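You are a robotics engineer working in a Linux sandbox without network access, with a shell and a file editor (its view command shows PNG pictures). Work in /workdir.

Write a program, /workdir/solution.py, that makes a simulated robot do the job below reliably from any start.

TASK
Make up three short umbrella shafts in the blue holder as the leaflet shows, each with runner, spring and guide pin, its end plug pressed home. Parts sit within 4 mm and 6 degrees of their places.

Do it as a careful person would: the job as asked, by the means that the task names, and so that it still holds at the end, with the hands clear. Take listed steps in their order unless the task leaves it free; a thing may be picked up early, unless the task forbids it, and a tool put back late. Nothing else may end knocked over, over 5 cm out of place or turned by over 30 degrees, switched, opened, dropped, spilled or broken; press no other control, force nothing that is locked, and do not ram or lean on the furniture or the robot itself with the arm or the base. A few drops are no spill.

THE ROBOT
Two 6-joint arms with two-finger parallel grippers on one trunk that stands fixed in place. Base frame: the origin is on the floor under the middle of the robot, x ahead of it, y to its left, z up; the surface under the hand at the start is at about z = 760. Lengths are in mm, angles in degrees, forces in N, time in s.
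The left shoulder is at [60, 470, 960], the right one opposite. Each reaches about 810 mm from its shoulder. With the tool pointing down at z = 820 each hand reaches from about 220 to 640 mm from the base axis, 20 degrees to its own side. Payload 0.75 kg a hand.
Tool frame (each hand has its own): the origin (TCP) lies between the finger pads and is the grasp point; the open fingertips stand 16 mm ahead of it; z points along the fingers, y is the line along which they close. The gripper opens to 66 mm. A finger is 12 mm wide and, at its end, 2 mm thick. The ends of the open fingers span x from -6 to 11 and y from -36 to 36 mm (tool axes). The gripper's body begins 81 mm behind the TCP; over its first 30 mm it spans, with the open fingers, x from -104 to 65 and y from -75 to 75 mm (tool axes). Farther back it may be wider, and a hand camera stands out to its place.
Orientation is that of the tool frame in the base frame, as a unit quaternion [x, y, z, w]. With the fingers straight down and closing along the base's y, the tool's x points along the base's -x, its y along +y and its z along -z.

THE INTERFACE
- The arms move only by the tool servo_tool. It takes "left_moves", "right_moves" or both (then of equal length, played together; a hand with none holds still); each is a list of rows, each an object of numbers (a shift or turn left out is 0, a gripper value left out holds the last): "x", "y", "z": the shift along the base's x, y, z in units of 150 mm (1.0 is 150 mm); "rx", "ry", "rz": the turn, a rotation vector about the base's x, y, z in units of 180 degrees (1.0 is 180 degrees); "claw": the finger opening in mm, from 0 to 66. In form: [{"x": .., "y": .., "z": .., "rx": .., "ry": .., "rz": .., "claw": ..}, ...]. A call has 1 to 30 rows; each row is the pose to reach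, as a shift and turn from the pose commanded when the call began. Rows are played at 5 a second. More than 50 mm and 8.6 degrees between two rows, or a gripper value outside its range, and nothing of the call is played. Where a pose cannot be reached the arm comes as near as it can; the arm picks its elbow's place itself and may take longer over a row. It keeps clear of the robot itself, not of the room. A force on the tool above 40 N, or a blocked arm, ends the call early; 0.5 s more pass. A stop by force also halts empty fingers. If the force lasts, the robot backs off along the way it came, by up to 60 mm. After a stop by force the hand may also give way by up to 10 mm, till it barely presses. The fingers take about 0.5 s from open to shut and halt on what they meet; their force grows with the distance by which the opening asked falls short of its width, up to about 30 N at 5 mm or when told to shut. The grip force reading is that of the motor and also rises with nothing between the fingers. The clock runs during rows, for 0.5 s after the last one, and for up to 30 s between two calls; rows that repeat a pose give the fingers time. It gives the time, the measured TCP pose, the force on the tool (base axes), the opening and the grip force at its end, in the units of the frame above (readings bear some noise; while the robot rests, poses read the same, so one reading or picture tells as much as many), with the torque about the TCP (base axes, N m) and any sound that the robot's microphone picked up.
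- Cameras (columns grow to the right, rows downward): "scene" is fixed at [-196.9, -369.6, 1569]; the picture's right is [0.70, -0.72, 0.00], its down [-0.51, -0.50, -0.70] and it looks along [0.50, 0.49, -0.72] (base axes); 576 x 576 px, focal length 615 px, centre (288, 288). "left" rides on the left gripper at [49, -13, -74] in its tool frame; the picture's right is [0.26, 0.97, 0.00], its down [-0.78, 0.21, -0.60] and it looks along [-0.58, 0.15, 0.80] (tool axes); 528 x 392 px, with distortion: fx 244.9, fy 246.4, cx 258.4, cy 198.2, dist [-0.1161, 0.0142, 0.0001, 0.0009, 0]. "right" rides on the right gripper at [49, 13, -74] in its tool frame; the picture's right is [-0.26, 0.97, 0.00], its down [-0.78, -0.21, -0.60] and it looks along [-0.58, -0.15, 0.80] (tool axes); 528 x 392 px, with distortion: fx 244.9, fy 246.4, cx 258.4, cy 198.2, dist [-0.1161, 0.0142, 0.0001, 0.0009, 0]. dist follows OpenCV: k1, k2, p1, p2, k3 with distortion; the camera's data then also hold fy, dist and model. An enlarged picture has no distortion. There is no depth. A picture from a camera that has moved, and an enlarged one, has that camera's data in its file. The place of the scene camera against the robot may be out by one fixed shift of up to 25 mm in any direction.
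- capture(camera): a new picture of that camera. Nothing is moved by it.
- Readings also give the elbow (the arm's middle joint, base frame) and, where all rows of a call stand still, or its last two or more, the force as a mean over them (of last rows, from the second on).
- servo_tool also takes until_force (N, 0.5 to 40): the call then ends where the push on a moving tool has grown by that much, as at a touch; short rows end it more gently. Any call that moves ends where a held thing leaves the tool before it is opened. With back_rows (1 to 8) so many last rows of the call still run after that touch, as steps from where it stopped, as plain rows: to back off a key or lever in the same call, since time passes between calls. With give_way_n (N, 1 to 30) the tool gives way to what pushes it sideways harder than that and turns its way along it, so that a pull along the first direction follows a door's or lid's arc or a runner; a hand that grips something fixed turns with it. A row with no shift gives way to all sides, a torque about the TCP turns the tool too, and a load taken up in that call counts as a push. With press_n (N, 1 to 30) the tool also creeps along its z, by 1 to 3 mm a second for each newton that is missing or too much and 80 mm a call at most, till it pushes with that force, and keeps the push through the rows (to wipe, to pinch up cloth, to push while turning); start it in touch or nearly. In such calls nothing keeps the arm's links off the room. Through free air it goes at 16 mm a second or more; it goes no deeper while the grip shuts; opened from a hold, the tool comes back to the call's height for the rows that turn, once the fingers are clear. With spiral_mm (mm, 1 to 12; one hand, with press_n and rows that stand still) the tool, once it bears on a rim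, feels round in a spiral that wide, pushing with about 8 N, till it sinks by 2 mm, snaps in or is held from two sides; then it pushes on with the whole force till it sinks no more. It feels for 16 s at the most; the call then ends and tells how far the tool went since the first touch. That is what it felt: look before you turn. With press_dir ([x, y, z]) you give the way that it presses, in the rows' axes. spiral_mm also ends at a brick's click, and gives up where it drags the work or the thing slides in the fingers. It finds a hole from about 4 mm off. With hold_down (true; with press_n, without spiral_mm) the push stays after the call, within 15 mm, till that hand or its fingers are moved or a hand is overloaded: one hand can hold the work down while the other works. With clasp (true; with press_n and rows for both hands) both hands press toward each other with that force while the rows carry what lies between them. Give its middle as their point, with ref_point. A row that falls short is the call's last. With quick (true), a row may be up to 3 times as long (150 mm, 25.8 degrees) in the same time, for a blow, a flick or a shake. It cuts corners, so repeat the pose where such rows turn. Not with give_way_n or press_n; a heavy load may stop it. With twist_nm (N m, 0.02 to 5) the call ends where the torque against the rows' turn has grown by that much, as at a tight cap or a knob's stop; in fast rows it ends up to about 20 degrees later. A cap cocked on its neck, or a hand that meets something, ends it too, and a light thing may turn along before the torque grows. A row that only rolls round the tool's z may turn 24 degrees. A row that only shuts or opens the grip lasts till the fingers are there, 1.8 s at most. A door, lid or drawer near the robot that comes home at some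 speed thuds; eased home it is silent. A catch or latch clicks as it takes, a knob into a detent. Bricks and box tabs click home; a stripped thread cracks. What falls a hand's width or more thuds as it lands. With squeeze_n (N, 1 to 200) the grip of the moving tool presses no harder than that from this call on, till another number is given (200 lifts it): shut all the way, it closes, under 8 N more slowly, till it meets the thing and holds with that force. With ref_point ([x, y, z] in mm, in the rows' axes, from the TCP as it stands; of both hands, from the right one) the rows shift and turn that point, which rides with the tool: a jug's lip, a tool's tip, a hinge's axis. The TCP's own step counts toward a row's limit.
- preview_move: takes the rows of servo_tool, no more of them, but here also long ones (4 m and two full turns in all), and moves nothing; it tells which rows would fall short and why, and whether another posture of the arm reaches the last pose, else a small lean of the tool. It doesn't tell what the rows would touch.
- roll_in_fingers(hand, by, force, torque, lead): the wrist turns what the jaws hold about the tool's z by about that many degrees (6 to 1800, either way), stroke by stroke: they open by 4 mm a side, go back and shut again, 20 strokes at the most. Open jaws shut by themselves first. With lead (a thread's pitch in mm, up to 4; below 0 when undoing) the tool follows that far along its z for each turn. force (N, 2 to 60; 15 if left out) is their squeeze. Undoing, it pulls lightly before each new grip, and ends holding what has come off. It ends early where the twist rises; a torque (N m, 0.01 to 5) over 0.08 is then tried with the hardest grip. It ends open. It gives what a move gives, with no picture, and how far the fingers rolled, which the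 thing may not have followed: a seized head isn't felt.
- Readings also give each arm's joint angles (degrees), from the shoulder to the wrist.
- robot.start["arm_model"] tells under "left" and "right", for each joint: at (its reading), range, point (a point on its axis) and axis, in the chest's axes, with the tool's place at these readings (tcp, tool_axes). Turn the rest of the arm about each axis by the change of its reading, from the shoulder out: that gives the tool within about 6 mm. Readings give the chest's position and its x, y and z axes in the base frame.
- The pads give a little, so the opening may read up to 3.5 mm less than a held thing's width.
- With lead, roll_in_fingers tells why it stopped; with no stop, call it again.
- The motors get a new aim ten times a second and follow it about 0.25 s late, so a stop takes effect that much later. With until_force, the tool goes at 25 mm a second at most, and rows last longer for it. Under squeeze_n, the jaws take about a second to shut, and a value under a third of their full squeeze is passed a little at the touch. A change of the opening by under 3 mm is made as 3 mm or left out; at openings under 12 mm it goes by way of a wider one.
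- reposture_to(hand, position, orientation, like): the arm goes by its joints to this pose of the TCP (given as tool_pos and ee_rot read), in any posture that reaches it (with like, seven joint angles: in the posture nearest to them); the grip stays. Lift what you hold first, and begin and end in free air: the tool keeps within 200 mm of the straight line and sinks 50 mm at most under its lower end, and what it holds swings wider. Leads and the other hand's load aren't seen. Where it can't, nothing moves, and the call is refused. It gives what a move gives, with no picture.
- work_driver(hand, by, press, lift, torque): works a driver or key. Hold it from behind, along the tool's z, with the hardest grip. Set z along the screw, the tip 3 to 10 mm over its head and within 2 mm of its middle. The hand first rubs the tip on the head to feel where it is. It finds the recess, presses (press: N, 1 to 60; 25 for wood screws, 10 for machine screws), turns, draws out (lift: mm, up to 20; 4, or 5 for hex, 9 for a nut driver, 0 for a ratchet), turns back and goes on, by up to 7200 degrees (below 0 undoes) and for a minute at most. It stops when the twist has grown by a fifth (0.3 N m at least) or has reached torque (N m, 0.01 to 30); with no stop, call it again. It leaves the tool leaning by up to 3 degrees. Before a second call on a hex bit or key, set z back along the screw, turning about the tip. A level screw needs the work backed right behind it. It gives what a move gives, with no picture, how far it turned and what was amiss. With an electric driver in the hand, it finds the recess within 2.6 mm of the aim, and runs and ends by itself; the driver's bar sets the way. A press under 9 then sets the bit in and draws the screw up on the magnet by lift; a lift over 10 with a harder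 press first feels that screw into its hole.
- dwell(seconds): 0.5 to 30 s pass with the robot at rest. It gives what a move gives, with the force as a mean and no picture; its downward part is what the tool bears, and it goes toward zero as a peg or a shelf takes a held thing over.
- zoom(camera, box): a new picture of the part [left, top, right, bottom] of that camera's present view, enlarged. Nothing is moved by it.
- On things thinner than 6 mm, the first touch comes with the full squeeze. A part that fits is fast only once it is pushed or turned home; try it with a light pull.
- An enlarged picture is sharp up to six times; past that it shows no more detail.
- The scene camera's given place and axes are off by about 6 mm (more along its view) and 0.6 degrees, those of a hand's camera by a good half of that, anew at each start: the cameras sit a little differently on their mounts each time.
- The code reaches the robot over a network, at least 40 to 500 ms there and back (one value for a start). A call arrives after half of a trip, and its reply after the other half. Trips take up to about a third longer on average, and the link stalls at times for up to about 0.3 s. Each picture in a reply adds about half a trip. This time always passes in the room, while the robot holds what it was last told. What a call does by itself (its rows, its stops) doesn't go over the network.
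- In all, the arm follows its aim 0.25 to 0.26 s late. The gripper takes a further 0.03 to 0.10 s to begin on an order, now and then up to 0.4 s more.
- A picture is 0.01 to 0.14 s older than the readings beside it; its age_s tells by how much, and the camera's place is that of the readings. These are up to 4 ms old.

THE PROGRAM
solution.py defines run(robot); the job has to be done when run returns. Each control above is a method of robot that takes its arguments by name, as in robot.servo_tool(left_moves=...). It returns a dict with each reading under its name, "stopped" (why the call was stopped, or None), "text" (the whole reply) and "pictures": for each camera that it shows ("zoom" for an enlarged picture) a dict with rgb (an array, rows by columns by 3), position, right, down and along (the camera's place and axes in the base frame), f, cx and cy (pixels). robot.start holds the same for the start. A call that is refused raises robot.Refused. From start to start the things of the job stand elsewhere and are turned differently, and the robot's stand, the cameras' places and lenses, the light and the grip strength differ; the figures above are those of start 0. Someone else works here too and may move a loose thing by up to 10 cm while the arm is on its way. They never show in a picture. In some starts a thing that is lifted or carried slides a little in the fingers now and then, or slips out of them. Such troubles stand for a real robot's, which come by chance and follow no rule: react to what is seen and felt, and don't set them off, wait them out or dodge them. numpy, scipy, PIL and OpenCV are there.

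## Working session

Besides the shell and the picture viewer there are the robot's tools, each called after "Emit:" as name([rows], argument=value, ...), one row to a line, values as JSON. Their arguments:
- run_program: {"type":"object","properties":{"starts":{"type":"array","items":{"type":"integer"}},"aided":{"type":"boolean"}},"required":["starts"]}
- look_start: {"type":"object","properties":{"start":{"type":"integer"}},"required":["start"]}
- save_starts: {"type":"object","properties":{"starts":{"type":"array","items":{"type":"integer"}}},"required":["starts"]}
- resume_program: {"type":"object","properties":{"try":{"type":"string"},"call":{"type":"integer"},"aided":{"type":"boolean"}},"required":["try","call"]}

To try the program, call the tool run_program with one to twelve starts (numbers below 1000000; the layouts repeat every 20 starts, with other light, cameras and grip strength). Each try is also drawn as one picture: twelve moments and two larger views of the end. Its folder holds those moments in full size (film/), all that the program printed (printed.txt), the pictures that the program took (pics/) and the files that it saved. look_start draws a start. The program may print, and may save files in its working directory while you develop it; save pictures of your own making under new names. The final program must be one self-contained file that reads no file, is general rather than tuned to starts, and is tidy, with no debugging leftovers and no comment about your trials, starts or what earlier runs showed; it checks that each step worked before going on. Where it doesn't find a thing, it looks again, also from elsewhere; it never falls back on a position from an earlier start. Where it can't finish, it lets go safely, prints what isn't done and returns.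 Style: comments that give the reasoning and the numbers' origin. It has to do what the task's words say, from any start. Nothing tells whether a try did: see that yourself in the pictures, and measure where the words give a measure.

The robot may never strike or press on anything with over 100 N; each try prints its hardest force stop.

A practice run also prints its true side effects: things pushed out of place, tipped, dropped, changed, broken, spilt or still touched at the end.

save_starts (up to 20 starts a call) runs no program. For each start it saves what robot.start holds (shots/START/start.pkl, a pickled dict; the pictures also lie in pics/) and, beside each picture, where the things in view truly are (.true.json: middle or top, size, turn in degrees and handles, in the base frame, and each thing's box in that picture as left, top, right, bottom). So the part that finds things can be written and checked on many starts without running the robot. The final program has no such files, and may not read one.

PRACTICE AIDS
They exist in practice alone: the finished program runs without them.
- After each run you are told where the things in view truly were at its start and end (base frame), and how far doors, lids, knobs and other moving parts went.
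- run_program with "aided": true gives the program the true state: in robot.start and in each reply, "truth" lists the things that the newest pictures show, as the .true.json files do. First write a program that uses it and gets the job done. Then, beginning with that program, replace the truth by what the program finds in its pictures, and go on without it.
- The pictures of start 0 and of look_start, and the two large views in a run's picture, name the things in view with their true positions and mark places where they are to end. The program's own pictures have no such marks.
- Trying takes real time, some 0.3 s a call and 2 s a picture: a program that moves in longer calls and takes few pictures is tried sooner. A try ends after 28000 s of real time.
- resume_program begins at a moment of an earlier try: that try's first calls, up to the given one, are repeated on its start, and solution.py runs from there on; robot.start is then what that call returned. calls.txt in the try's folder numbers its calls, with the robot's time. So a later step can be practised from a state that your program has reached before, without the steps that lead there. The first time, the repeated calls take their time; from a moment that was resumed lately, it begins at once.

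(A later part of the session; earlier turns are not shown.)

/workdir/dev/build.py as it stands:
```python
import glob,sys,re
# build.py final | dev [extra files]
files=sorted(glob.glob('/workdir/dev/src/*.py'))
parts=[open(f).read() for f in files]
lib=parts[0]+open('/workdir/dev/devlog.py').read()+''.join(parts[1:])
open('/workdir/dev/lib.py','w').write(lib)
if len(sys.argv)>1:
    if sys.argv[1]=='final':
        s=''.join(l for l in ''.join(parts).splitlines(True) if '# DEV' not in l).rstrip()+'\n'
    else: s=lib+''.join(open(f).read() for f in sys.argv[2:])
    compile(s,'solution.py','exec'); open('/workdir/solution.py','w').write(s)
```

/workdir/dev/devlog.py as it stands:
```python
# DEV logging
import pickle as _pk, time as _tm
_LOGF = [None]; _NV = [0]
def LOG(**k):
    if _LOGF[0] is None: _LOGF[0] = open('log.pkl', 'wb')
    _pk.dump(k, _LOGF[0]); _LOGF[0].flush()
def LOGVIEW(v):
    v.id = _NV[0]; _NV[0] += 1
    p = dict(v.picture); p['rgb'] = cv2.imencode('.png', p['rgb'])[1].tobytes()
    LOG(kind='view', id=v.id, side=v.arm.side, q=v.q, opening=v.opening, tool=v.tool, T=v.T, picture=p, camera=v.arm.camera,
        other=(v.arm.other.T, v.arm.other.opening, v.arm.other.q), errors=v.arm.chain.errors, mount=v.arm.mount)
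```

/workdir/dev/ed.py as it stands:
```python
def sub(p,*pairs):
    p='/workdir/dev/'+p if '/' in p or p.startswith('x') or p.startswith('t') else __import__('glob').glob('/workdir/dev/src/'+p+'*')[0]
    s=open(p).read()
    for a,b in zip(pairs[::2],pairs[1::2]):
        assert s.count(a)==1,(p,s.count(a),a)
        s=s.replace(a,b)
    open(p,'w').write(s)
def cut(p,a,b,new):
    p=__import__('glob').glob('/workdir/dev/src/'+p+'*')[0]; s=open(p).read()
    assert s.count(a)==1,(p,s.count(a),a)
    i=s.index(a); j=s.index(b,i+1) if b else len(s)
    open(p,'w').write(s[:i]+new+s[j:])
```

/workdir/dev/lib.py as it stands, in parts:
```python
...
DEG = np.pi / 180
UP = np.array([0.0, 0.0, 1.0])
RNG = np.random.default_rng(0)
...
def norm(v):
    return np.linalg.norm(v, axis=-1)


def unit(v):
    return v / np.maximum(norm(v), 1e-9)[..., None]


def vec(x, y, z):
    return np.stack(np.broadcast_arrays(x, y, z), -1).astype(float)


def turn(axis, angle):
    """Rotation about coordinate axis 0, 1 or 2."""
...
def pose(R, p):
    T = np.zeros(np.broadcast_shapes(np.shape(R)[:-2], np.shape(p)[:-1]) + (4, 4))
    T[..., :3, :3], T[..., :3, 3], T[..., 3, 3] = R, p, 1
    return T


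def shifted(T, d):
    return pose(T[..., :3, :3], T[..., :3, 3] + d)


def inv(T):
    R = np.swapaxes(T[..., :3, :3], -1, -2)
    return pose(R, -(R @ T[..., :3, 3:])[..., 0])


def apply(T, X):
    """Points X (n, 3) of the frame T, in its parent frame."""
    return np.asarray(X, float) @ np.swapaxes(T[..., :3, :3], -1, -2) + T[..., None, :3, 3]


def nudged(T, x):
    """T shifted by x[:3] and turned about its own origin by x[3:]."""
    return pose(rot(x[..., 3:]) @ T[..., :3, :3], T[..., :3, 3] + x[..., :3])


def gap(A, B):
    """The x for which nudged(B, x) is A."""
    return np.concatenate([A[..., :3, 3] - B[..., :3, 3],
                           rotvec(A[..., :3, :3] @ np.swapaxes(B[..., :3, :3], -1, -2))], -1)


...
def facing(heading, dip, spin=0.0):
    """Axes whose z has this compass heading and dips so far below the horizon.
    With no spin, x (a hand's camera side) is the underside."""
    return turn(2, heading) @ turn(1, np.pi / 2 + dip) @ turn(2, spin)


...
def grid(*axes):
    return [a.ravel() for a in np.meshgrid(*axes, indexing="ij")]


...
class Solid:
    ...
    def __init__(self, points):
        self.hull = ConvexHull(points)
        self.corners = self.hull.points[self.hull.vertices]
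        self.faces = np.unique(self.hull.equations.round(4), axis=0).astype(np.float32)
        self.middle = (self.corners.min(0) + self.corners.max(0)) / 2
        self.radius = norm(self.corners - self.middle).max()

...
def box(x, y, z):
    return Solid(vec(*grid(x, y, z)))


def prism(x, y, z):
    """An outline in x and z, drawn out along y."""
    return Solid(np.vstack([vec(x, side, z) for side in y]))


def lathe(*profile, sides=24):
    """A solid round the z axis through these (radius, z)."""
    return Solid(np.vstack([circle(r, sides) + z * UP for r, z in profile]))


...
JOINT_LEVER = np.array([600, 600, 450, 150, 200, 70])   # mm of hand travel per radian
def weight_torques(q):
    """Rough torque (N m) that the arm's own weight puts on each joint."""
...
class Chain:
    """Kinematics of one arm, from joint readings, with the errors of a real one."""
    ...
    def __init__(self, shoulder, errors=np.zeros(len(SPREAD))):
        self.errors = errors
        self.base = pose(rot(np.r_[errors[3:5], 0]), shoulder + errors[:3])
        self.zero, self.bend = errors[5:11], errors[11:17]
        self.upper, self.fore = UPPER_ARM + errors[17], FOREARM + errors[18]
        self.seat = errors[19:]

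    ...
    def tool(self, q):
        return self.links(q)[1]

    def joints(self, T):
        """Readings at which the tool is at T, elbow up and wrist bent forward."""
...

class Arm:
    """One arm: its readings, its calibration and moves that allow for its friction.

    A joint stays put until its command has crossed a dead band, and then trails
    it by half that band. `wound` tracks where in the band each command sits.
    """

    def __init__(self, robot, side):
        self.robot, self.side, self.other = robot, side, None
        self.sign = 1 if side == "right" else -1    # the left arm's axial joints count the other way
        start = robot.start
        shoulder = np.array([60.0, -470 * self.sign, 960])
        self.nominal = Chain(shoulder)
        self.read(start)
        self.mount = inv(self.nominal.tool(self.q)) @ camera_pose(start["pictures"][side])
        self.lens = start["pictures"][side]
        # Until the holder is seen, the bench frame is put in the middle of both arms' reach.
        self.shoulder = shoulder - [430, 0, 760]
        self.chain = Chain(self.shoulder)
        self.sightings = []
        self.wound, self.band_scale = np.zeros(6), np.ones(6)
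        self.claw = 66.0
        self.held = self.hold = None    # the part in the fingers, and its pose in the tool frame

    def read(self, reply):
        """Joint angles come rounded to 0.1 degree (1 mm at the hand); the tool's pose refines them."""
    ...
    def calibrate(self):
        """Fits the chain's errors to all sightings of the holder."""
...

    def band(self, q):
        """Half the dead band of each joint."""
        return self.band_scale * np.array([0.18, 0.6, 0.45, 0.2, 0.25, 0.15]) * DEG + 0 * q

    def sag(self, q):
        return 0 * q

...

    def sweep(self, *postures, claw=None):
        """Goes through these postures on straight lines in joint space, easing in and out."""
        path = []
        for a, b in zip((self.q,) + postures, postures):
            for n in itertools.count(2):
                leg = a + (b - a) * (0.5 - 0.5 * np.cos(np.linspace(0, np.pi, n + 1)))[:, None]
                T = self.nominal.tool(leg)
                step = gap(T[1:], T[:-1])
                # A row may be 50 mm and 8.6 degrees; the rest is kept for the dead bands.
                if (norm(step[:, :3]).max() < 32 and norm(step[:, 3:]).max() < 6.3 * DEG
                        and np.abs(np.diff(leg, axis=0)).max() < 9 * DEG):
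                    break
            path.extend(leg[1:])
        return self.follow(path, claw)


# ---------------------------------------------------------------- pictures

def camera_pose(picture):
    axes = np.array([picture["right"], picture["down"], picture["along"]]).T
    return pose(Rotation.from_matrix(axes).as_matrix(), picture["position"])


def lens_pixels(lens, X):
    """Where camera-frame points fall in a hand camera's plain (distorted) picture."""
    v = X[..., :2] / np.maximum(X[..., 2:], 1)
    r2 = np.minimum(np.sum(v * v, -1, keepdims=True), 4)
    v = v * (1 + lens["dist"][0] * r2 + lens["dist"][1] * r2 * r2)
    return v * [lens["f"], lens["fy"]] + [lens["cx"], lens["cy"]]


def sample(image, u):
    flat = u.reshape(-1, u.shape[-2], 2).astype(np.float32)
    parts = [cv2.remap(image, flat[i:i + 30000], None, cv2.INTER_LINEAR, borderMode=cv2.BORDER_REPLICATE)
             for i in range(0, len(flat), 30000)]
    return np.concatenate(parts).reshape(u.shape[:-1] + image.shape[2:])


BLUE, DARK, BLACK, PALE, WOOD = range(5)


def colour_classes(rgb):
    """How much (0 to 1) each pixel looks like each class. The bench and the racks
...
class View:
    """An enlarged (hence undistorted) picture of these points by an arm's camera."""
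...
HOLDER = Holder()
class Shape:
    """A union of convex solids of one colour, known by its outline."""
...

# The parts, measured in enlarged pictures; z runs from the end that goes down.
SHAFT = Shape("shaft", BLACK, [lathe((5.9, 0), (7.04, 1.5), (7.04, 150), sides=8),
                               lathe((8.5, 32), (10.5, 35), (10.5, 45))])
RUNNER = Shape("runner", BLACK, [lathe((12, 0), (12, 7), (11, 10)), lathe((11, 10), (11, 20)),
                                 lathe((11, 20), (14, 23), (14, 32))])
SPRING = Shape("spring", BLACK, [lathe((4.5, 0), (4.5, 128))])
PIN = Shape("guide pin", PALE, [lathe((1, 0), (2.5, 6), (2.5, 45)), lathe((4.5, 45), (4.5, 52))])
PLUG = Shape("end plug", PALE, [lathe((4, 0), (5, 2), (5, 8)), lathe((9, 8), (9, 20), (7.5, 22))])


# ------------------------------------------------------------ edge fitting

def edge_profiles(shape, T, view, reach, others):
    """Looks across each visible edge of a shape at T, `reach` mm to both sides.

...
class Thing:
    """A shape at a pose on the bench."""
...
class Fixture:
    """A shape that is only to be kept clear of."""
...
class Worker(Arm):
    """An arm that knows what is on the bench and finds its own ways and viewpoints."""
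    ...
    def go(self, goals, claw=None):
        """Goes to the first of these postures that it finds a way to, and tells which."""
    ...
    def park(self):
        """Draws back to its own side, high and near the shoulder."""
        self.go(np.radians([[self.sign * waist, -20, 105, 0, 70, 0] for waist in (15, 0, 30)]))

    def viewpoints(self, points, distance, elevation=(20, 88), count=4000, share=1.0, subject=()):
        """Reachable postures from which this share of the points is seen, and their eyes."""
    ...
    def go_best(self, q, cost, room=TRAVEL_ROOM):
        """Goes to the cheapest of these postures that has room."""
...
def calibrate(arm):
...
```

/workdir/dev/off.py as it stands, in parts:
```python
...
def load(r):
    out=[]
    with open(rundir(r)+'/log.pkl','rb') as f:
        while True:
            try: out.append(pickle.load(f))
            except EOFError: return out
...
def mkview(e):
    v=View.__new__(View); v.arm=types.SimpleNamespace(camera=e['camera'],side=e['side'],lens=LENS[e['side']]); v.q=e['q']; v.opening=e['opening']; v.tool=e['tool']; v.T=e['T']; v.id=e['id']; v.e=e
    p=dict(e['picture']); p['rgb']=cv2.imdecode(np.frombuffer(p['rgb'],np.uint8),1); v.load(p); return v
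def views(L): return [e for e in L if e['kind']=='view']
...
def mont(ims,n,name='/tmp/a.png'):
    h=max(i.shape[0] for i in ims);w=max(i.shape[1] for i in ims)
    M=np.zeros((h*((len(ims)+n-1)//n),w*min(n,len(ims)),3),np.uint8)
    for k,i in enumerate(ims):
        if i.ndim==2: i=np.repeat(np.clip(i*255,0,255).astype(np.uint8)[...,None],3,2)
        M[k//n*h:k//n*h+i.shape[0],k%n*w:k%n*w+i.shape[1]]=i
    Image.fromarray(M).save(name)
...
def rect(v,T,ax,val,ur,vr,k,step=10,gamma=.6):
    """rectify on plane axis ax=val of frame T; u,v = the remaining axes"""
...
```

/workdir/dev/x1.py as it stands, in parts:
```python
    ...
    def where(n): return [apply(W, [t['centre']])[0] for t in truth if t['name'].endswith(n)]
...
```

View /tmp/a.png

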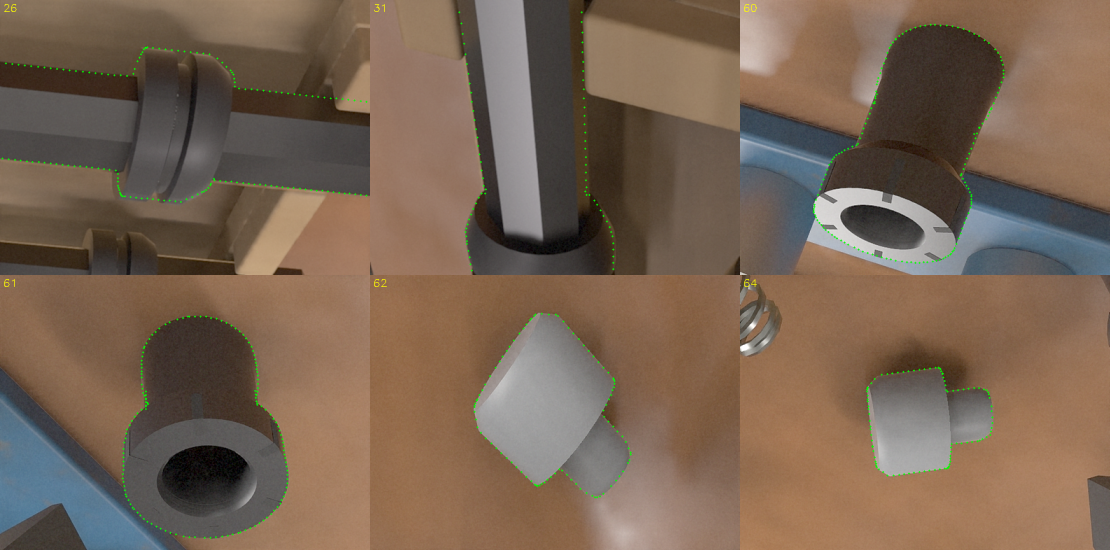

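View /tmp/b.png

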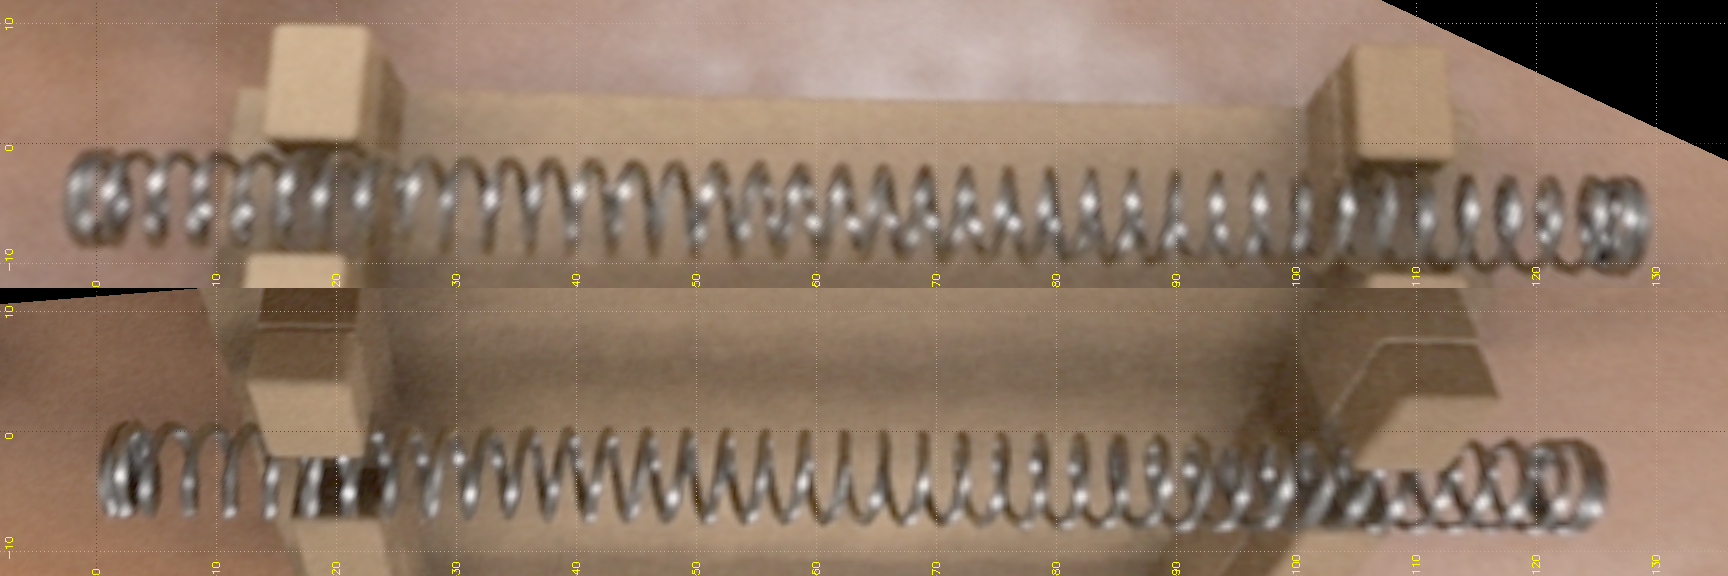

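```bash
cd /workdir/dev; cat > t5.py <<'E'
from off import *
for r in sys.argv[1:]:
  L=load(r)
  for side in ('left','right'):
    M=[e for e in L if e['kind']=='move' and e['side']==side]
    ch=Chain(np.array([60.,470 if side=='left' else -470,960]))
    C=pose(np.diag([-1.,1,-1]),L[0]['start'][side+'_tool_pos']); Cs=[];Q=[];W=[];E=[]
    for e in M:
        C=nudged(C,e['rows'][-1]*([150]*3+[np.pi]*3))
        if 'reach' in e['reply']['text'] or e['reply']['stopped']: break
        if len(e['leg'])>1 and np.allclose(e['leg'][-1],e['leg'][-2]): Cs.append(C);Q.append(e['q']);W.append(e['w1']);E.append(e['q']-e['leg'][-1])
    Cs,Q,W,E=map(np.array,(Cs,Q,W,E)); tq=weight_torques(Q)
    def res(d,out=False):
        lag=(ch.joints(shifted(Cs,d))-Q)/DEG; R=[]
        for j in range(6):
            A=np.c_[W[:,j],W[:,j]*np.abs(tq[:,j]),tq[:,j],np.ones(len(Q))]; c=np.linalg.lstsq(A,lag[:,j],rcond=1e-6)[0]; R.append(lag[:,j]-A@c)
            if out: print('  j',j,c.round(3),'rms',R[-1].std().round(3),'now',(E[:,j]/DEG).std().round(3),'tq',tq[:,j].min().round(1),tq[:,j].max().round(1))
        return np.concatenate(R)
    d=least_squares(res,np.zeros(3),loss='soft_l1',f_scale=.1).x; print(r,side,len(Q),d); res(d,True)
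E
python3 t5.py 6_0 6_2
```

```text
6_0 left 41 [1.34 0.62 9.5 ]
  j 0 [0.09 0.   0.   0.22] rms 0.175 now 0.302 tq 0.0 0.0
  j 1 [-0.13  0.09 -0.14 -0.02] rms 0.434 now 0.513 tq 1.6 8.8
  j 2 [ 0.65 -0.08 -0.12 -0.29] rms 0.356 now 0.518 tq 1.9 4.0
  j 3 [ 0.27 -0.46  0.37 -0.04] rms 0.376 now 0.783 tq -0.4 0.2
  j 4 [ 0.06  0.65 -0.04  0.36] rms 0.364 now 0.6 tq -0.4 0.3
  j 5 [-0.02  0.    0.   -0.02] rms 0.462 now 0.66 tq 0.0 0.0
6_0 right 24 [-0.72  0.19  6.  ]
  j 0 [0.17 0.   0.   0.08] rms 0.091 now 0.281 tq 0.0 0.0
  j 1 [ 0.23  0.07 -0.14 -0.14] rms 0.113 now 0.531 tq 3.1 8.3
  j 2 [ 0.26  0.03 -0.   -0.23] rms 0.114 now 0.788 tq 1.6 4.0
  j 3 [ 0.17  0.06 -0.74 -0.02] rms 0.239 now 0.804 tq -0.5 0.4
  j 4 [ 0.07  0.24 -0.58 -0.11] rms 0.188 now 0.877 tq -0.5 0.3
  j 5 [0.31 0.   0.   0.36] rms 0.251 now 0.89 tq 0.0 0.0
6_2 left 41 [-0.11  1.3   6.43]
  j 0 [0.14 0.   0.   0.04] rms 0.116 now 0.427 tq 0.0 0.0
  j 1 [ 0.74 -0.03 -0.14 -0.01] rms 0.281 now 0.439 tq 3.1 9.0
  j 2 [ 0.53 -0.1  -0.02 -0.12] rms 0.385 now 0.915 tq 2.6 4.0
  j 3 [ 0.12  0.11 -0.26  0.05] rms 0.185 now 1.177 tq -0.5 0.3
  j 4 [ 0.02  0.53 -0.72 -0.13] rms 0.367 now 1.009 tq -0.1 0.4
  j 5 [ 0.1   0.    0.   -0.19] rms 0.243 now 1.012 tq 0.0 0.0
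6_2 right 36 [ 1.05 -1.86  6.36]
  j 0 [ 0.09  0.    0.   -0.23] rms 0.12 now 0.451 tq 0.0 0.0
  j 1 [-0.01  0.1  -0.13 -0.1 ] rms 0.204 now 0.511 tq 3.1 9.0
  j 2 [-0.33  0.17 -0.36  0.84] rms 0.323 now 0.897 tq 1.9 4.0
  j 3 [ 0.07  0.3  -0.43 -0.1 ] rms 0.245 now 0.919 tq -0.6 0.5
  j 4 [ 0.04  0.21 -0.12 -0.02] rms 0.299 now 0.898 tq -0.6 0.3
  j 5 [0.08 0.   0.   0.07] rms 0.255 now 1.182 tq 0.0 0.0
```

```bash
cd /workdir/dev; cat >> t5.py <<'E'
lag=(ch.joints(shifted(Cs,d))-Q)/DEG
for i in range(1,len(Q)): print(((Q[i]-Q[i-1])/DEG).round(),W[i].astype(int),lag[i],E[i]/DEG)
E
python3 t5.py 6_2 | tail -36
```

```text
  j 5 [0.08 0.   0.   0.07] rms 0.255 now 1.182 tq 0.0 0.0
[ 25.  60. -42.  24. -16.   8.] [ 1  1 -1  1 -1  1] [-0.19  0.05 -1.44  0.18  0.34 -0.04] [ 0.35 -0.18  1.1  -0.92 -1.09  0.98]
[ -13.   -1.   -2.    8.   13. -164.] [-1 -1 -1  1  1 -1] [-0.43 -2.3  -0.07  0.49 -0.14  0.  ] [-0.04  1.23 -0.43  0.36  0.21 -0.47]
[ 31.   7. -15. -60.  21. 202.] [ 1  1 -1 -1  1  1] [-0.17 -0.41 -0.91 -0.32  0.4   0.28] [ 0.37  0.95 -1.31 -1.19  1.   -0.05]
[ -6. -20.  36.   8. -42.   1.] [-1 -1  1  1 -1  1] [-0.25 -1.94 -0.2  -0.09  0.06  0.18] [-0.41  0.37  0.08  0.82 -0.01 -0.09]
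[ -21.    5.   13.   85.  -10. -101.] [-1  1  1  1 -1 -1] [-0.15 -0.36 -0.19  0.2  -0.33  0.14] [-0.31 -0.66  0.59  0.68  0.61  0.26]
[ 14.  -9.   6. -62. -10.  -5.] [ 1 -1  1 -1 -1 -1] [-0.07 -1.87  0.04 -0.26 -0.38  0.52] [-0.47  0.54 -1.03  3.24  1.73 -4.69]
[ 21.  10. -14. -63.  13. 148.] [ 1  1 -1 -1  1  1] [-0.15 -0.41 -0.65 -0.32  0.2   0.4 ] [ 0.52  0.9  -2.24  1.21  3.11 -1.59]
[ -48.   17.  -25.  117.   42. -140.] [-1  1  1  1  1 -1] [-0.3  -0.4  -0.8   0.36  0.29 -0.3 ] [ 0.06  0.04 -0.09  0.05 -0.18  0.46]
[ 25.   4. -17. -60. -13.  78.] [ 1  1 -1 -1 -1  1] [-0.06 -0.18 -1.49 -0.31  0.73  0.17] [ 0.29  1.07 -2.41 -1.05  1.55 -1.56]
[-26. -71.  58.   0.   1. -25.] [-1 -1  1 -1 -1 -1] [-0.27 -1.03 -0.17 -0.43 -0.14  0.06] [-0.48  0.79 -2.1   0.72  1.42 -0.67]
[  10.   54.  -25.   84.  -24. -147.] [ 1 -1  1  1 -1 -1] [ 0.01 -1.84 -0.1   0.49 -0.41  0.11] [-0.1   0.48  0.25  0.42  0.35 -0.47]
[  6.   5.  -5. -72.  35. 138.] [ 1  1 -1 -1  1  1] [-0.04 -0.44 -0.09 -0.59  0.02  0.23] [ 0.12  0.02 -0.35  0.1   0.32  0.07]
[ 20. -28.  60. -73. -45. 146.] [-1 -1  1 -1 -1  1] [-0.65 -1.34 -0.07 -0.01 -0.29 -0.42] [-0.12  0.04  0.08 -0.06  0.03  0.13]
[ -37.   11.  -23.  102.   15. -242.] [-1  1  1  1 -1 -1] [-0.33 -0.44  0.    0.16 -0.18  0.06] [ 0.01  0.1   0.33  0.2  -0.45  0.7 ]
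[ 12.   9. -22. -28.   2. -38.] [ 1  1 -1 -1  1 -1] [-0.37 -0.41 -0.58  0.43 -0.22 -0.65] [-0.16  0.69 -1.05  0.6   1.57 -1.09]
[  17.   -8.   34. -104.  -13.  270.] [ 1  1  1 -1 -1  1] [-0.09 -0.25 -0.14 -0.16 -0.05  0.36] [ 0.22  0.59 -0.86  1.84  1.04 -2.02]
[ -35.    3.   -3.  197.   -1. -263.] [-1  1 -1  1 -1 -1] [-0.06 -0.06 -0.64  0.79 -0.44 -0.37] [-0.22  0.63 -0.11  0.42  0.28 -0.47]
[ 38.   1. -22. -95.   2.  83.] [ 1  1 -1 -1  1  1] [-0.1  -0.43 -0.37 -0.16 -0.21  0.34] [-0.    0.32 -0.2   0.18  0.44 -0.86]
[  23.    1.   25. -109.    4.  200.] [ 1  1  1 -1 -1  1] [-0.34 -0.36  0.39 -0.93 -0.1   0.69] [ 0.33  0.27 -0.33  0.79  0.24 -0.47]
[ -33.   -7.   -2.  177.  -19. -248.] [-1  1 -1  1 -1 -1] [-0.31 -0.49 -0.26  0.24 -0.27 -0.24] [-0.16  0.78 -0.13  1.31  0.2  -0.81]
[  9.  22. -53. -86.  37. 194.] [ 1  1 -1 -1  1  1] [-0.09 -0.08 -1.32 -0.07  0.73 -0.04] [-0.09 -0.27  0.33 -0.1   0.07 -0.79]
[ 21.   2.  12. -54.   6. -10.] [ 1  1  1 -1 -1 -1] [-0.1  -0.35 -0.13 -0.63  0.03 -0.01] [-0.29 -0.46  0.46  0.85 -0.94 -1.59]
[ -25.   -7.   -0.   80.  -20. -127.] [ 1  1  1  1 -1 -1] [-0.04 -0.18 -0.04  0.05 -0.61 -0.05] [-0.16  0.33 -1.07  0.52  1.97  1.28]
[  1.   0.  -1.  -7.   8. -23.] [ 1 -1 -1 -1  1 -1] [-0.01 -1.51 -0.16 -0.45 -0.27  0.03] [-0.35  0.24 -0.97  0.98  0.52 -0.97]
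[  24.   -6.   45. -125.   -6.  222.] [ 1  1  1 -1 -1  1] [-0.16 -0.32  0.08 -0.41 -0.09  0.07] [-0.18 -1.09  1.1  -0.51 -0.23  0.7 ]
[ -30.   -8.  -16.  138.  -25. -196.] [-1  1  1  1 -1 -1] [-0.38  0.02 -0.33 -0.06 -0.21  0.12] [ 0.01  0.01  0.08  0.83  0.09 -0.39]
[ 21.  16. -32. -20.  33. -61.] [ 1  1 -1 -1  1 -1] [-0.05 -0.73  0.03  0.06 -0.49 -0.11] [-0.72  1.34 -2.23  1.13  2.27 -1.56]
[ 19.   1.  14. -71.   1. 222.] [ 1  1  1 -1 -1  1] [-0.06 -0.46  0.07 -0.12 -0.09  0.23] [ 0.15  0.44 -0.75  0.21  1.48 -0.24]
[ -17.  -12.    8.   58.  -32. -166.] [-1  1  1  1 -1 -1] [-0.27 -0.79  0.18 -0.38 -0.31  0.48] [ 0.06  0.37  0.11  0.08 -0.35 -0.21]
[-41. -49.   6.   4.  41.  49.] [-1 -1  1  1  1  1] [-0.48 -0.59 -0.5  -0.04  0.15 -0.25] [ 2.04  0.72 -2.13 -2.19  1.68  3.02]
[   0.   23.   10.   80.    0. -118.] [ 1  1  1  1 -1 -1] [-0.26 -0.18  0.01  0.43  0.1   0.01] [-0.12  0.81 -0.24  0.49  0.46 -0.14]
[-0.  0.  0.  0.  0.  0.] [ 1  1  1  1 -1 -1] [-0.26 -0.18 -0.05  0.36  0.09  0.  ] [-0.01  0.03 -0.02  0.    0.06  0.01]
[ 0. -0.  0.  0. -0. -0.] [ 1  1  1  1 -1 -1] [-0.26 -0.15 -0.09  0.31  0.14  0.02] [ 0.   -0.03  0.04  0.05 -0.06 -0.02]
[-0.  0. -0.  0.  0. -0.] [ 1  1  1  1 -1 -1] [-0.25 -0.18 -0.09  0.28  0.09  0.11] [-0.01  0.03 -0.    0.03  0.05 -0.08]
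[ 0. -0. -0. -0. -0.  0.] [ 1  1  1  1 -1 -1] [-0.25 -0.16 -0.08  0.31  0.11 -0.16] [ 0.01 -0.01 -0.01 -0.03 -0.02  0.26]
```

```bash
cd /workdir/dev; python3 - <<'E'
from off import *
L=load('6_0');L2=load('6_2');V=views(L);V2=views(L2); I=np.eye(4)
ims=[rect(mkview(V[i]),I,2,0,(-200,200),(80,560),1.25,40) for i in (36,37,10)]
ims+=[rect(mkview(V[i]),I,1,138,(-100,200),(340,-20),1.5,20) for i in (39,)]
ims+=[rect(mkview(V[i]),I,2,0,(-200,200),(-320,160),1.25,40) for i in (1,)]
ims+=[rect(mkview(V2[i]),I,2,0,(-200,200),(-320,160),1.25,40) for i in (1,)]
ims+=[rect(mkview(V2[i]),I,2,0,(-200,200),(80,560),1.25,40) for i in (10,)]
ims+=[rect(mkview(V2[i]),I,1,138,(-100,200),(340,-20),1.5,20) for i in (39,)]
mont(ims,4)
E
```

```text
(no output)
```

View /tmp/a.png

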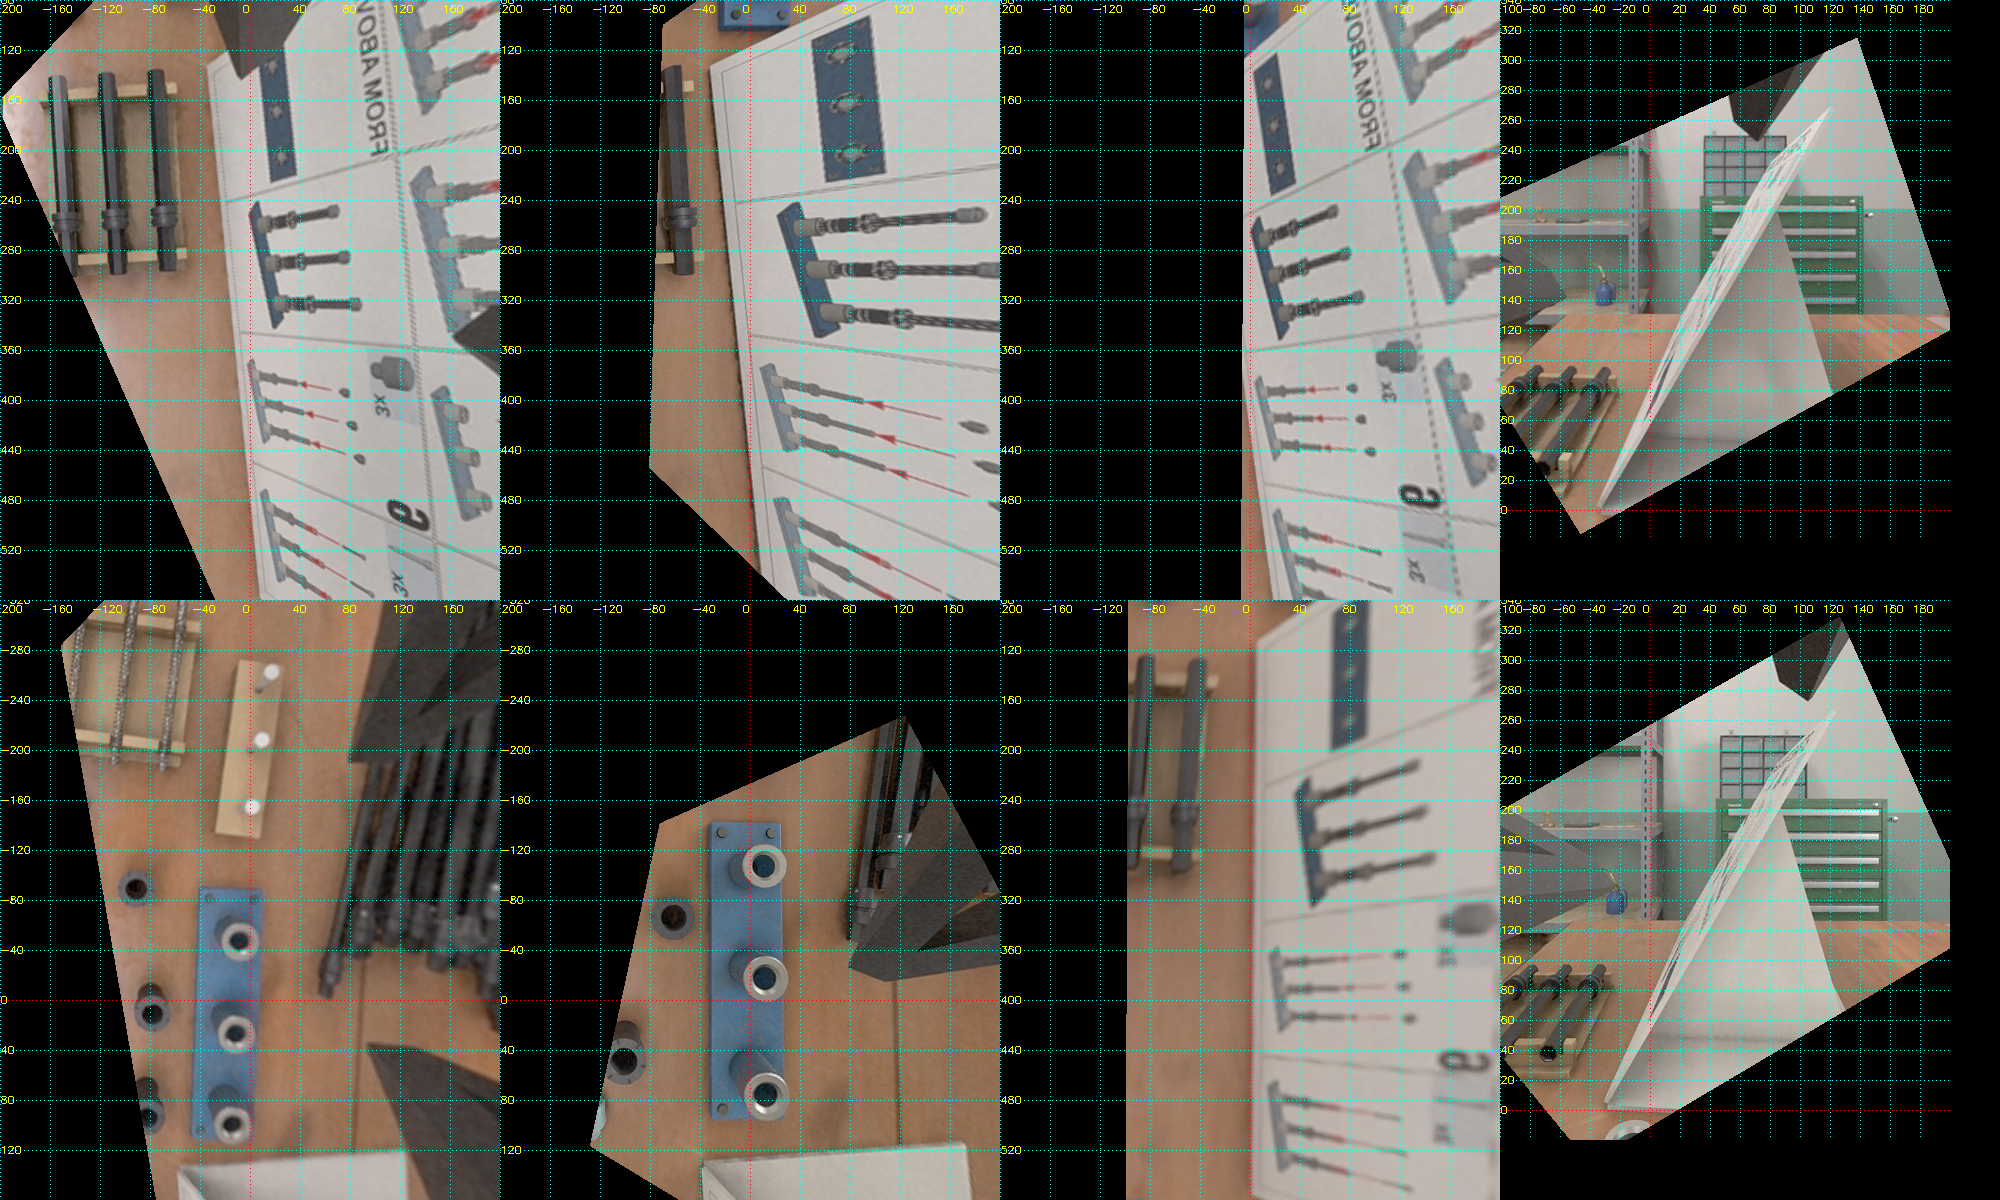

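```bash
cd /workdir/dev; python3 - <<'E'
from ed import *
cut('20','class Arm:','    def __init__(self, robot, side)','''class Arm:
    """One arm: its readings, its calibration and moves that allow for its friction.

    A joint stays put until its command has crossed a dead band, and then trails it
    by half that band plus its sag. A Kalman filter learns this lag from every move.
    """
    # The lag's terms: the commanded pose's unknown offset (shift, turn), then for each joint its
    # sag per N m, its half band, the band's growth per N m, and a rest that varies with posture.
    LAG = np.r_[np.zeros(6), np.radians([[0, -0.14, -0.14, -0.5, -0.5, 0], [0.16, 0.2, 0.2, 0.18, 0.15, 0.14],
                                         [0, 0.07, 0.07, 0.2, 0.2, 0], [0] * 6]).ravel()]
    LAG_SPREAD = np.r_[[4] * 3, [0.6 * DEG] * 3,
                       np.radians([[0, 0.02, 0.03, 0.2, 0.2, 0], [0.05, 0.12, 0.1, 0.06, 0.06, 0.05],
                                   [0, 0.02, 0.02, 0.08, 0.08, 0], [0.05] * 6]).ravel()]

''')
sub('20','''        self.wound, self.band_scale = np.zeros(6), np.ones(6)
''','''        self.lag, self.lag_cover = self.LAG.copy(), np.diag(self.LAG_SPREAD ** 2)
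        self.lose_command()
''')
cut('20','    def band(self, q):','    def sweep(','''    def lose_command(self):
        """At the start and after a stop, the commanded pose is only known to lie near the read one."""
        self.lag[:6] = self.lag_cover[:6] = self.lag_cover[:, :6] = 0
        self.lag_cover[:6, :6] = np.diag(self.LAG_SPREAD[:6] ** 2)
        self.wound = np.zeros(6)    # the edge of its dead band at which each joint's command sits
        self.aim = self.q + self.lag_terms(self.q, self.wound) @ self.lag

    def lag_terms(self, q, wound):
        T, load = self.nominal.tool(q), weight_torques(q)
        per_nudge = np.linalg.inv(gap(self.nominal.tool(q + 1e-5 * np.eye(6)), T).T / 1e-5)
        return np.c_[per_nudge[:, :3], per_nudge[:, 3:] @ T[:3, :3],
                     np.diag(load), np.diag(wound), np.diag(wound * np.abs(load)), np.eye(6)]

    def learn_lag(self, start, path):
        travel = norm((self.q - start) * JOINT_LEVER)
        self.lag_cover[-6:, -6:] += np.eye(6) * ((0.015 + min(travel / 1500, 0.1)) * DEG) ** 2
        # After a brisk move a joint may swing to rest anywhere in its band.
        brisk = norm(np.diff(np.vstack([start, path])[-4:], axis=0) * JOINT_LEVER).max() > 9
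        asked = np.abs(path - start).max(0) > 1e-5
        stuck = asked & (np.abs(self.q - start) < 0.03 * DEG) & (travel < 20)    # its band's edge lies farther on
        H = self.lag_terms(self.q, self.wound * (0.7 if brisk else 1))[asked]
        seen = (self.aim - self.q + stuck * self.wound * 0.03 * DEG)[asked]
        noise = np.eye(len(H)) * ((0.2 if brisk else 0.05) * DEG) ** 2
        gain = self.lag_cover @ H.T @ np.linalg.inv(H @ self.lag_cover @ H.T + noise)
        self.lag += gain @ (seen - H @ self.lag)
        self.lag_cover -= gain @ H @ self.lag_cover

    def follow(self, path, claw=None, touching=False, **options):
        """Moves through these joint readings, one row each. False if the robot cut it short."""
        path = np.vstack([path, path[-1:]])    # a row at rest, so that the arm is still when read
        self.claw = self.claw if claw is None else float(claw)
        start, aims = self.q, [self.aim]
        for before, q in zip(np.vstack([start, path]), path):
            moves = np.abs(q - before) > 1e-5
            self.wound = np.where(moves, np.sign(q - before), self.wound)
            aims.append(np.where(moves, q + self.lag_terms(q, self.wound) @ self.lag, aims[-1]))
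        self.aim, poses = aims[-1], self.nominal.tool(np.array(aims))
        for first in range(0, len(path), 30):
            steps = gap(poses[first + 1:first + 31], poses[first]) / ([150] * 3 + [np.pi] * 3)
            rows = [dict(zip(("x", "y", "z", "rx", "ry", "rz"), s), claw=self.claw) for s in steps.tolist()]
            reply = self.robot.servo_tool(**{self.side + "_moves": rows}, **options)
            self.read(reply)
            self.other.read(reply)
            LOGMOVE(self, start, path, steps, reply, touching)  # DEV
            if reply["stopped"] or "out of reach" in reply["text"]:
                print('STOP', reply['stopped'], [l for l in reply['text'].splitlines() if 'reach' in l])  # DEV
                self.lose_command()
                return False
        if not touching:
            self.learn_lag(start, path)
        return True

''')
sub('20','''        return self.follow(path, claw)
''','''        return self.follow(path, claw)

    def line_to(self, T, step):
        off = gap(T, self.T)
        n = int(max(norm(off[:3]) / step, norm(off[3:]) / (3 * DEG))) + 1
        return self.chain.joints(nudged(self.T, off * np.linspace(0, 1, n + 1)[1:, None]))

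    def glide(self, T, step=5.0, **options):
        """Moves the tool to T on a straight line, so many mm a row."""
        return self.follow(self.line_to(T, step), **options)

    def settle(self, T, point, tolerance, tries=6):
        """Brings a point of the tool frame to where T has it, within tolerances as in nudged.

        A joint slips by 0.09 degrees at the least, which is 1 mm for the big ones,
        so each correction is made by the few joints that serve it best.
        """
        carried = pose(np.eye(3), point)
        choices = np.array(list(itertools.product((0.0, 1.0), repeat=6)))[1:]
        for left in range(tries, -1, -1):
            off = gap(T @ carried, self.T @ carried) / tolerance
            if norm(off) < 1 or not left:
                return norm(off)
            J = (gap(self.chain.tool(self.q + 1e-5 * np.eye(6)) @ carried, self.T @ carried) / tolerance).T / 1e-5
            steps = np.linalg.pinv(J * choices[:, None]) @ off * choices
            slip = choices * np.where((np.sign(steps) == self.wound) & (np.abs(steps) > 0.06 * DEG), 0.04, 0.07) * DEG
            cost = np.sum((steps @ J.T - off) ** 2 + (slip ** 2 + (0.03 * steps) ** 2) * np.sum(J ** 2, 0), 1)
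            self.follow([self.q + steps[cost.argmin()] * share for share in (0.6, 1)])
''')
open('devlog.py','a').write('''def LOGMOVE(a, start, path, steps, reply, touching):
    _NC[0] += 1
    for l in reply['text'].splitlines():
        if any(k in l for k in ('sound', 'hear', 'thud', 'click', 'left the')): print('SOUND', _NC[0], l)
    LOG(kind='move', side=a.side, start=start, path=path, wound=a.wound, rows=steps, q=a.q, reply=reply, aim=a.aim, lag=a.lag.copy(), touching=touching, T=a.T, want=a.chain.tool(path[-1]), claw=a.claw, hold=a.hold, call=_NC[0])
_NC = [0]


''')
sub('./devlog.py',"v.id = _NV[0]; _NV[0] += 1","v.id = _NV[0]; _NV[0] += 1; _NC[0] += 1")
cut('33','# The parts, measured',None,'''# The parts, measured in enlarged pictures; z runs from the end that goes down.
SHAFT = Shape("shaft", BLACK, [lathe((5.9, 0), (6.95, 1.5), (6.95, 150), sides=8),
                               lathe((8.5, 33), (10.45, 36), (10.45, 46))])
RUNNER = Shape("runner", BLACK, [lathe((11, 0), (11, 6), (10.1, 9)), lathe((10.1, 9), (10.1, 20.3)),
                                 lathe((10.1, 20.3), (13.9, 23.7), (13.9, 32))])
SPRING = Shape("spring", BLACK, [lathe((4.3, 0), (4.3, 128))])
PIN = Shape("guide pin", PALE, [lathe((1, 0), (2.52, 6), (2.52, 45)), lathe((4.53, 45), (4.53, 52))])
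PLUG = Shape("end plug", PALE, [lathe((4.1, 0), (4.78, 1.9), (4.78, 8.7)), lathe((9.05, 8.7), (9.05, 20), (7.25, 22))])

# The leaflet's stand, from its near foot corner: a board leaning back by 30 degrees.
LEAFLET = Shape("leaflet", PALE, [prism([0, 0, 155, 175], [0, 440], [0, 4, 272, 0])], 14)


''')
E
cat > x2.py <<'E'
def run(robot):
    LOG(kind='start', start={k: v for k, v in robot.start.items() if k != 'pictures'})
    things = [Thing(HOLDER, np.eye(4)), Thing(LEAFLET, pose(np.eye(3), [-45, 115, 0])),
              Thing(Fixture([box([55, 400], [-600, 0], [0, 50]), box([-180, 40], [-400, 330], [0, 35]), box([-20, 50], [-290, -140], [0, 56])], 15), np.eye(4))]
    trunk = Thing(Fixture([box([-100, 110], [-200, 200], [0, 300])], 25), pose(np.eye(3), [-430, 0, 0])); things.append(trunk)
    L, R = Worker(robot, 'left', things), Worker(robot, 'right', things)
    L.other, R.other = R, L
    t = _tm.time()
    for a in (L, R): a.sweep(np.radians([a.sign * 15, -20, 105, 0, 70, 0]))
    calibrate(R); R.park(); trunk.T = shifted(trunk.T, R.chain.errors[:3])
    L.shoulder = L.shoulder + R.chain.errors[:3]; L.chain = Chain(L.shoulder)
    calibrate(L)
    print([a.calibrate().round(1) for a in (L, R)], _NV[0])
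    a, b = L.chain.base[:3, 3], R.chain.base[:3, 3]
    Rz = turn(2, np.arctan2(-(a - b)[0], (a - b)[1])); W = pose(Rz, ((a + b) / 2) * [1, 1, 0] - Rz @ [60, 0, 760])
    LOG(kind='frame', W=W)
    for arm, tiles in ((L, [(-105, 230), (-110, 20)]), (R, [(30, 20), (-10, -190), (-105, -220)])):
        for x, y in tiles:
            pts = vec(*grid(x + np.linspace(-85, 85, 3), y + np.linspace(-120, 120, 4), [20])); dirs = []
            for k in range(3):
                q, eye = arm.viewpoints(pts, (250, 380), (70, 88) if k == 0 else (48, 70), count=6000, share=.9, subject=things)
                d = unit(eye - pts.mean(0)); cost = arm.travel(q) / 1000 + norm(eye - pts.mean(0)) / 300
                if dirs: cost = cost - 3 * np.minimum(norm(d[:, None] - np.array(dirs)).min(1), .6)
                arm.go_best(q, cost, 25); v = View(arm, pts); dirs.append(unit(v.T[:3, 3] - pts.mean(0))); LOG(kind='tag', view=v.id, tag='survey')
        P = np.array([45, 0, 40.]); tol = np.array([.25, .25, 1, .7 * DEG, .7 * DEG, 5 * DEG]); out = []
        T0 = pose(facing(arm.sign * 20 * DEG, 40 * DEG), [0, -arm.sign * 30, 180]); arm.go([arm.chain.joints(T0)])
        for k in range(3):
            arm.glide(shifted(T0, -15 * UP)); e0 = gap(arm.T, shifted(T0, -15 * UP))[:3]
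            T = shifted(T0, RNG.normal(0, 1, 3) - 15 * UP); n = _NC[0]; r = arm.settle(T, P, tol); n = _NC[0] - n
            T = shifted(arm.T, -5 * UP); arm.glide(T, 1.5); e = apply(arm.T, [P])[0] - apply(T, [P])[0]
            out.append(f'{e0.round(1)} {n}:{r:.1f} {e.round(1)}'); arm.glide(T0)
        print(arm.side, *out, sep=' | ')
        arm.park()
    print('time', _tm.time() - t)
E
python3 build.py dev x2.py; python3 -c "import lib"
```

```text
(no output)
```

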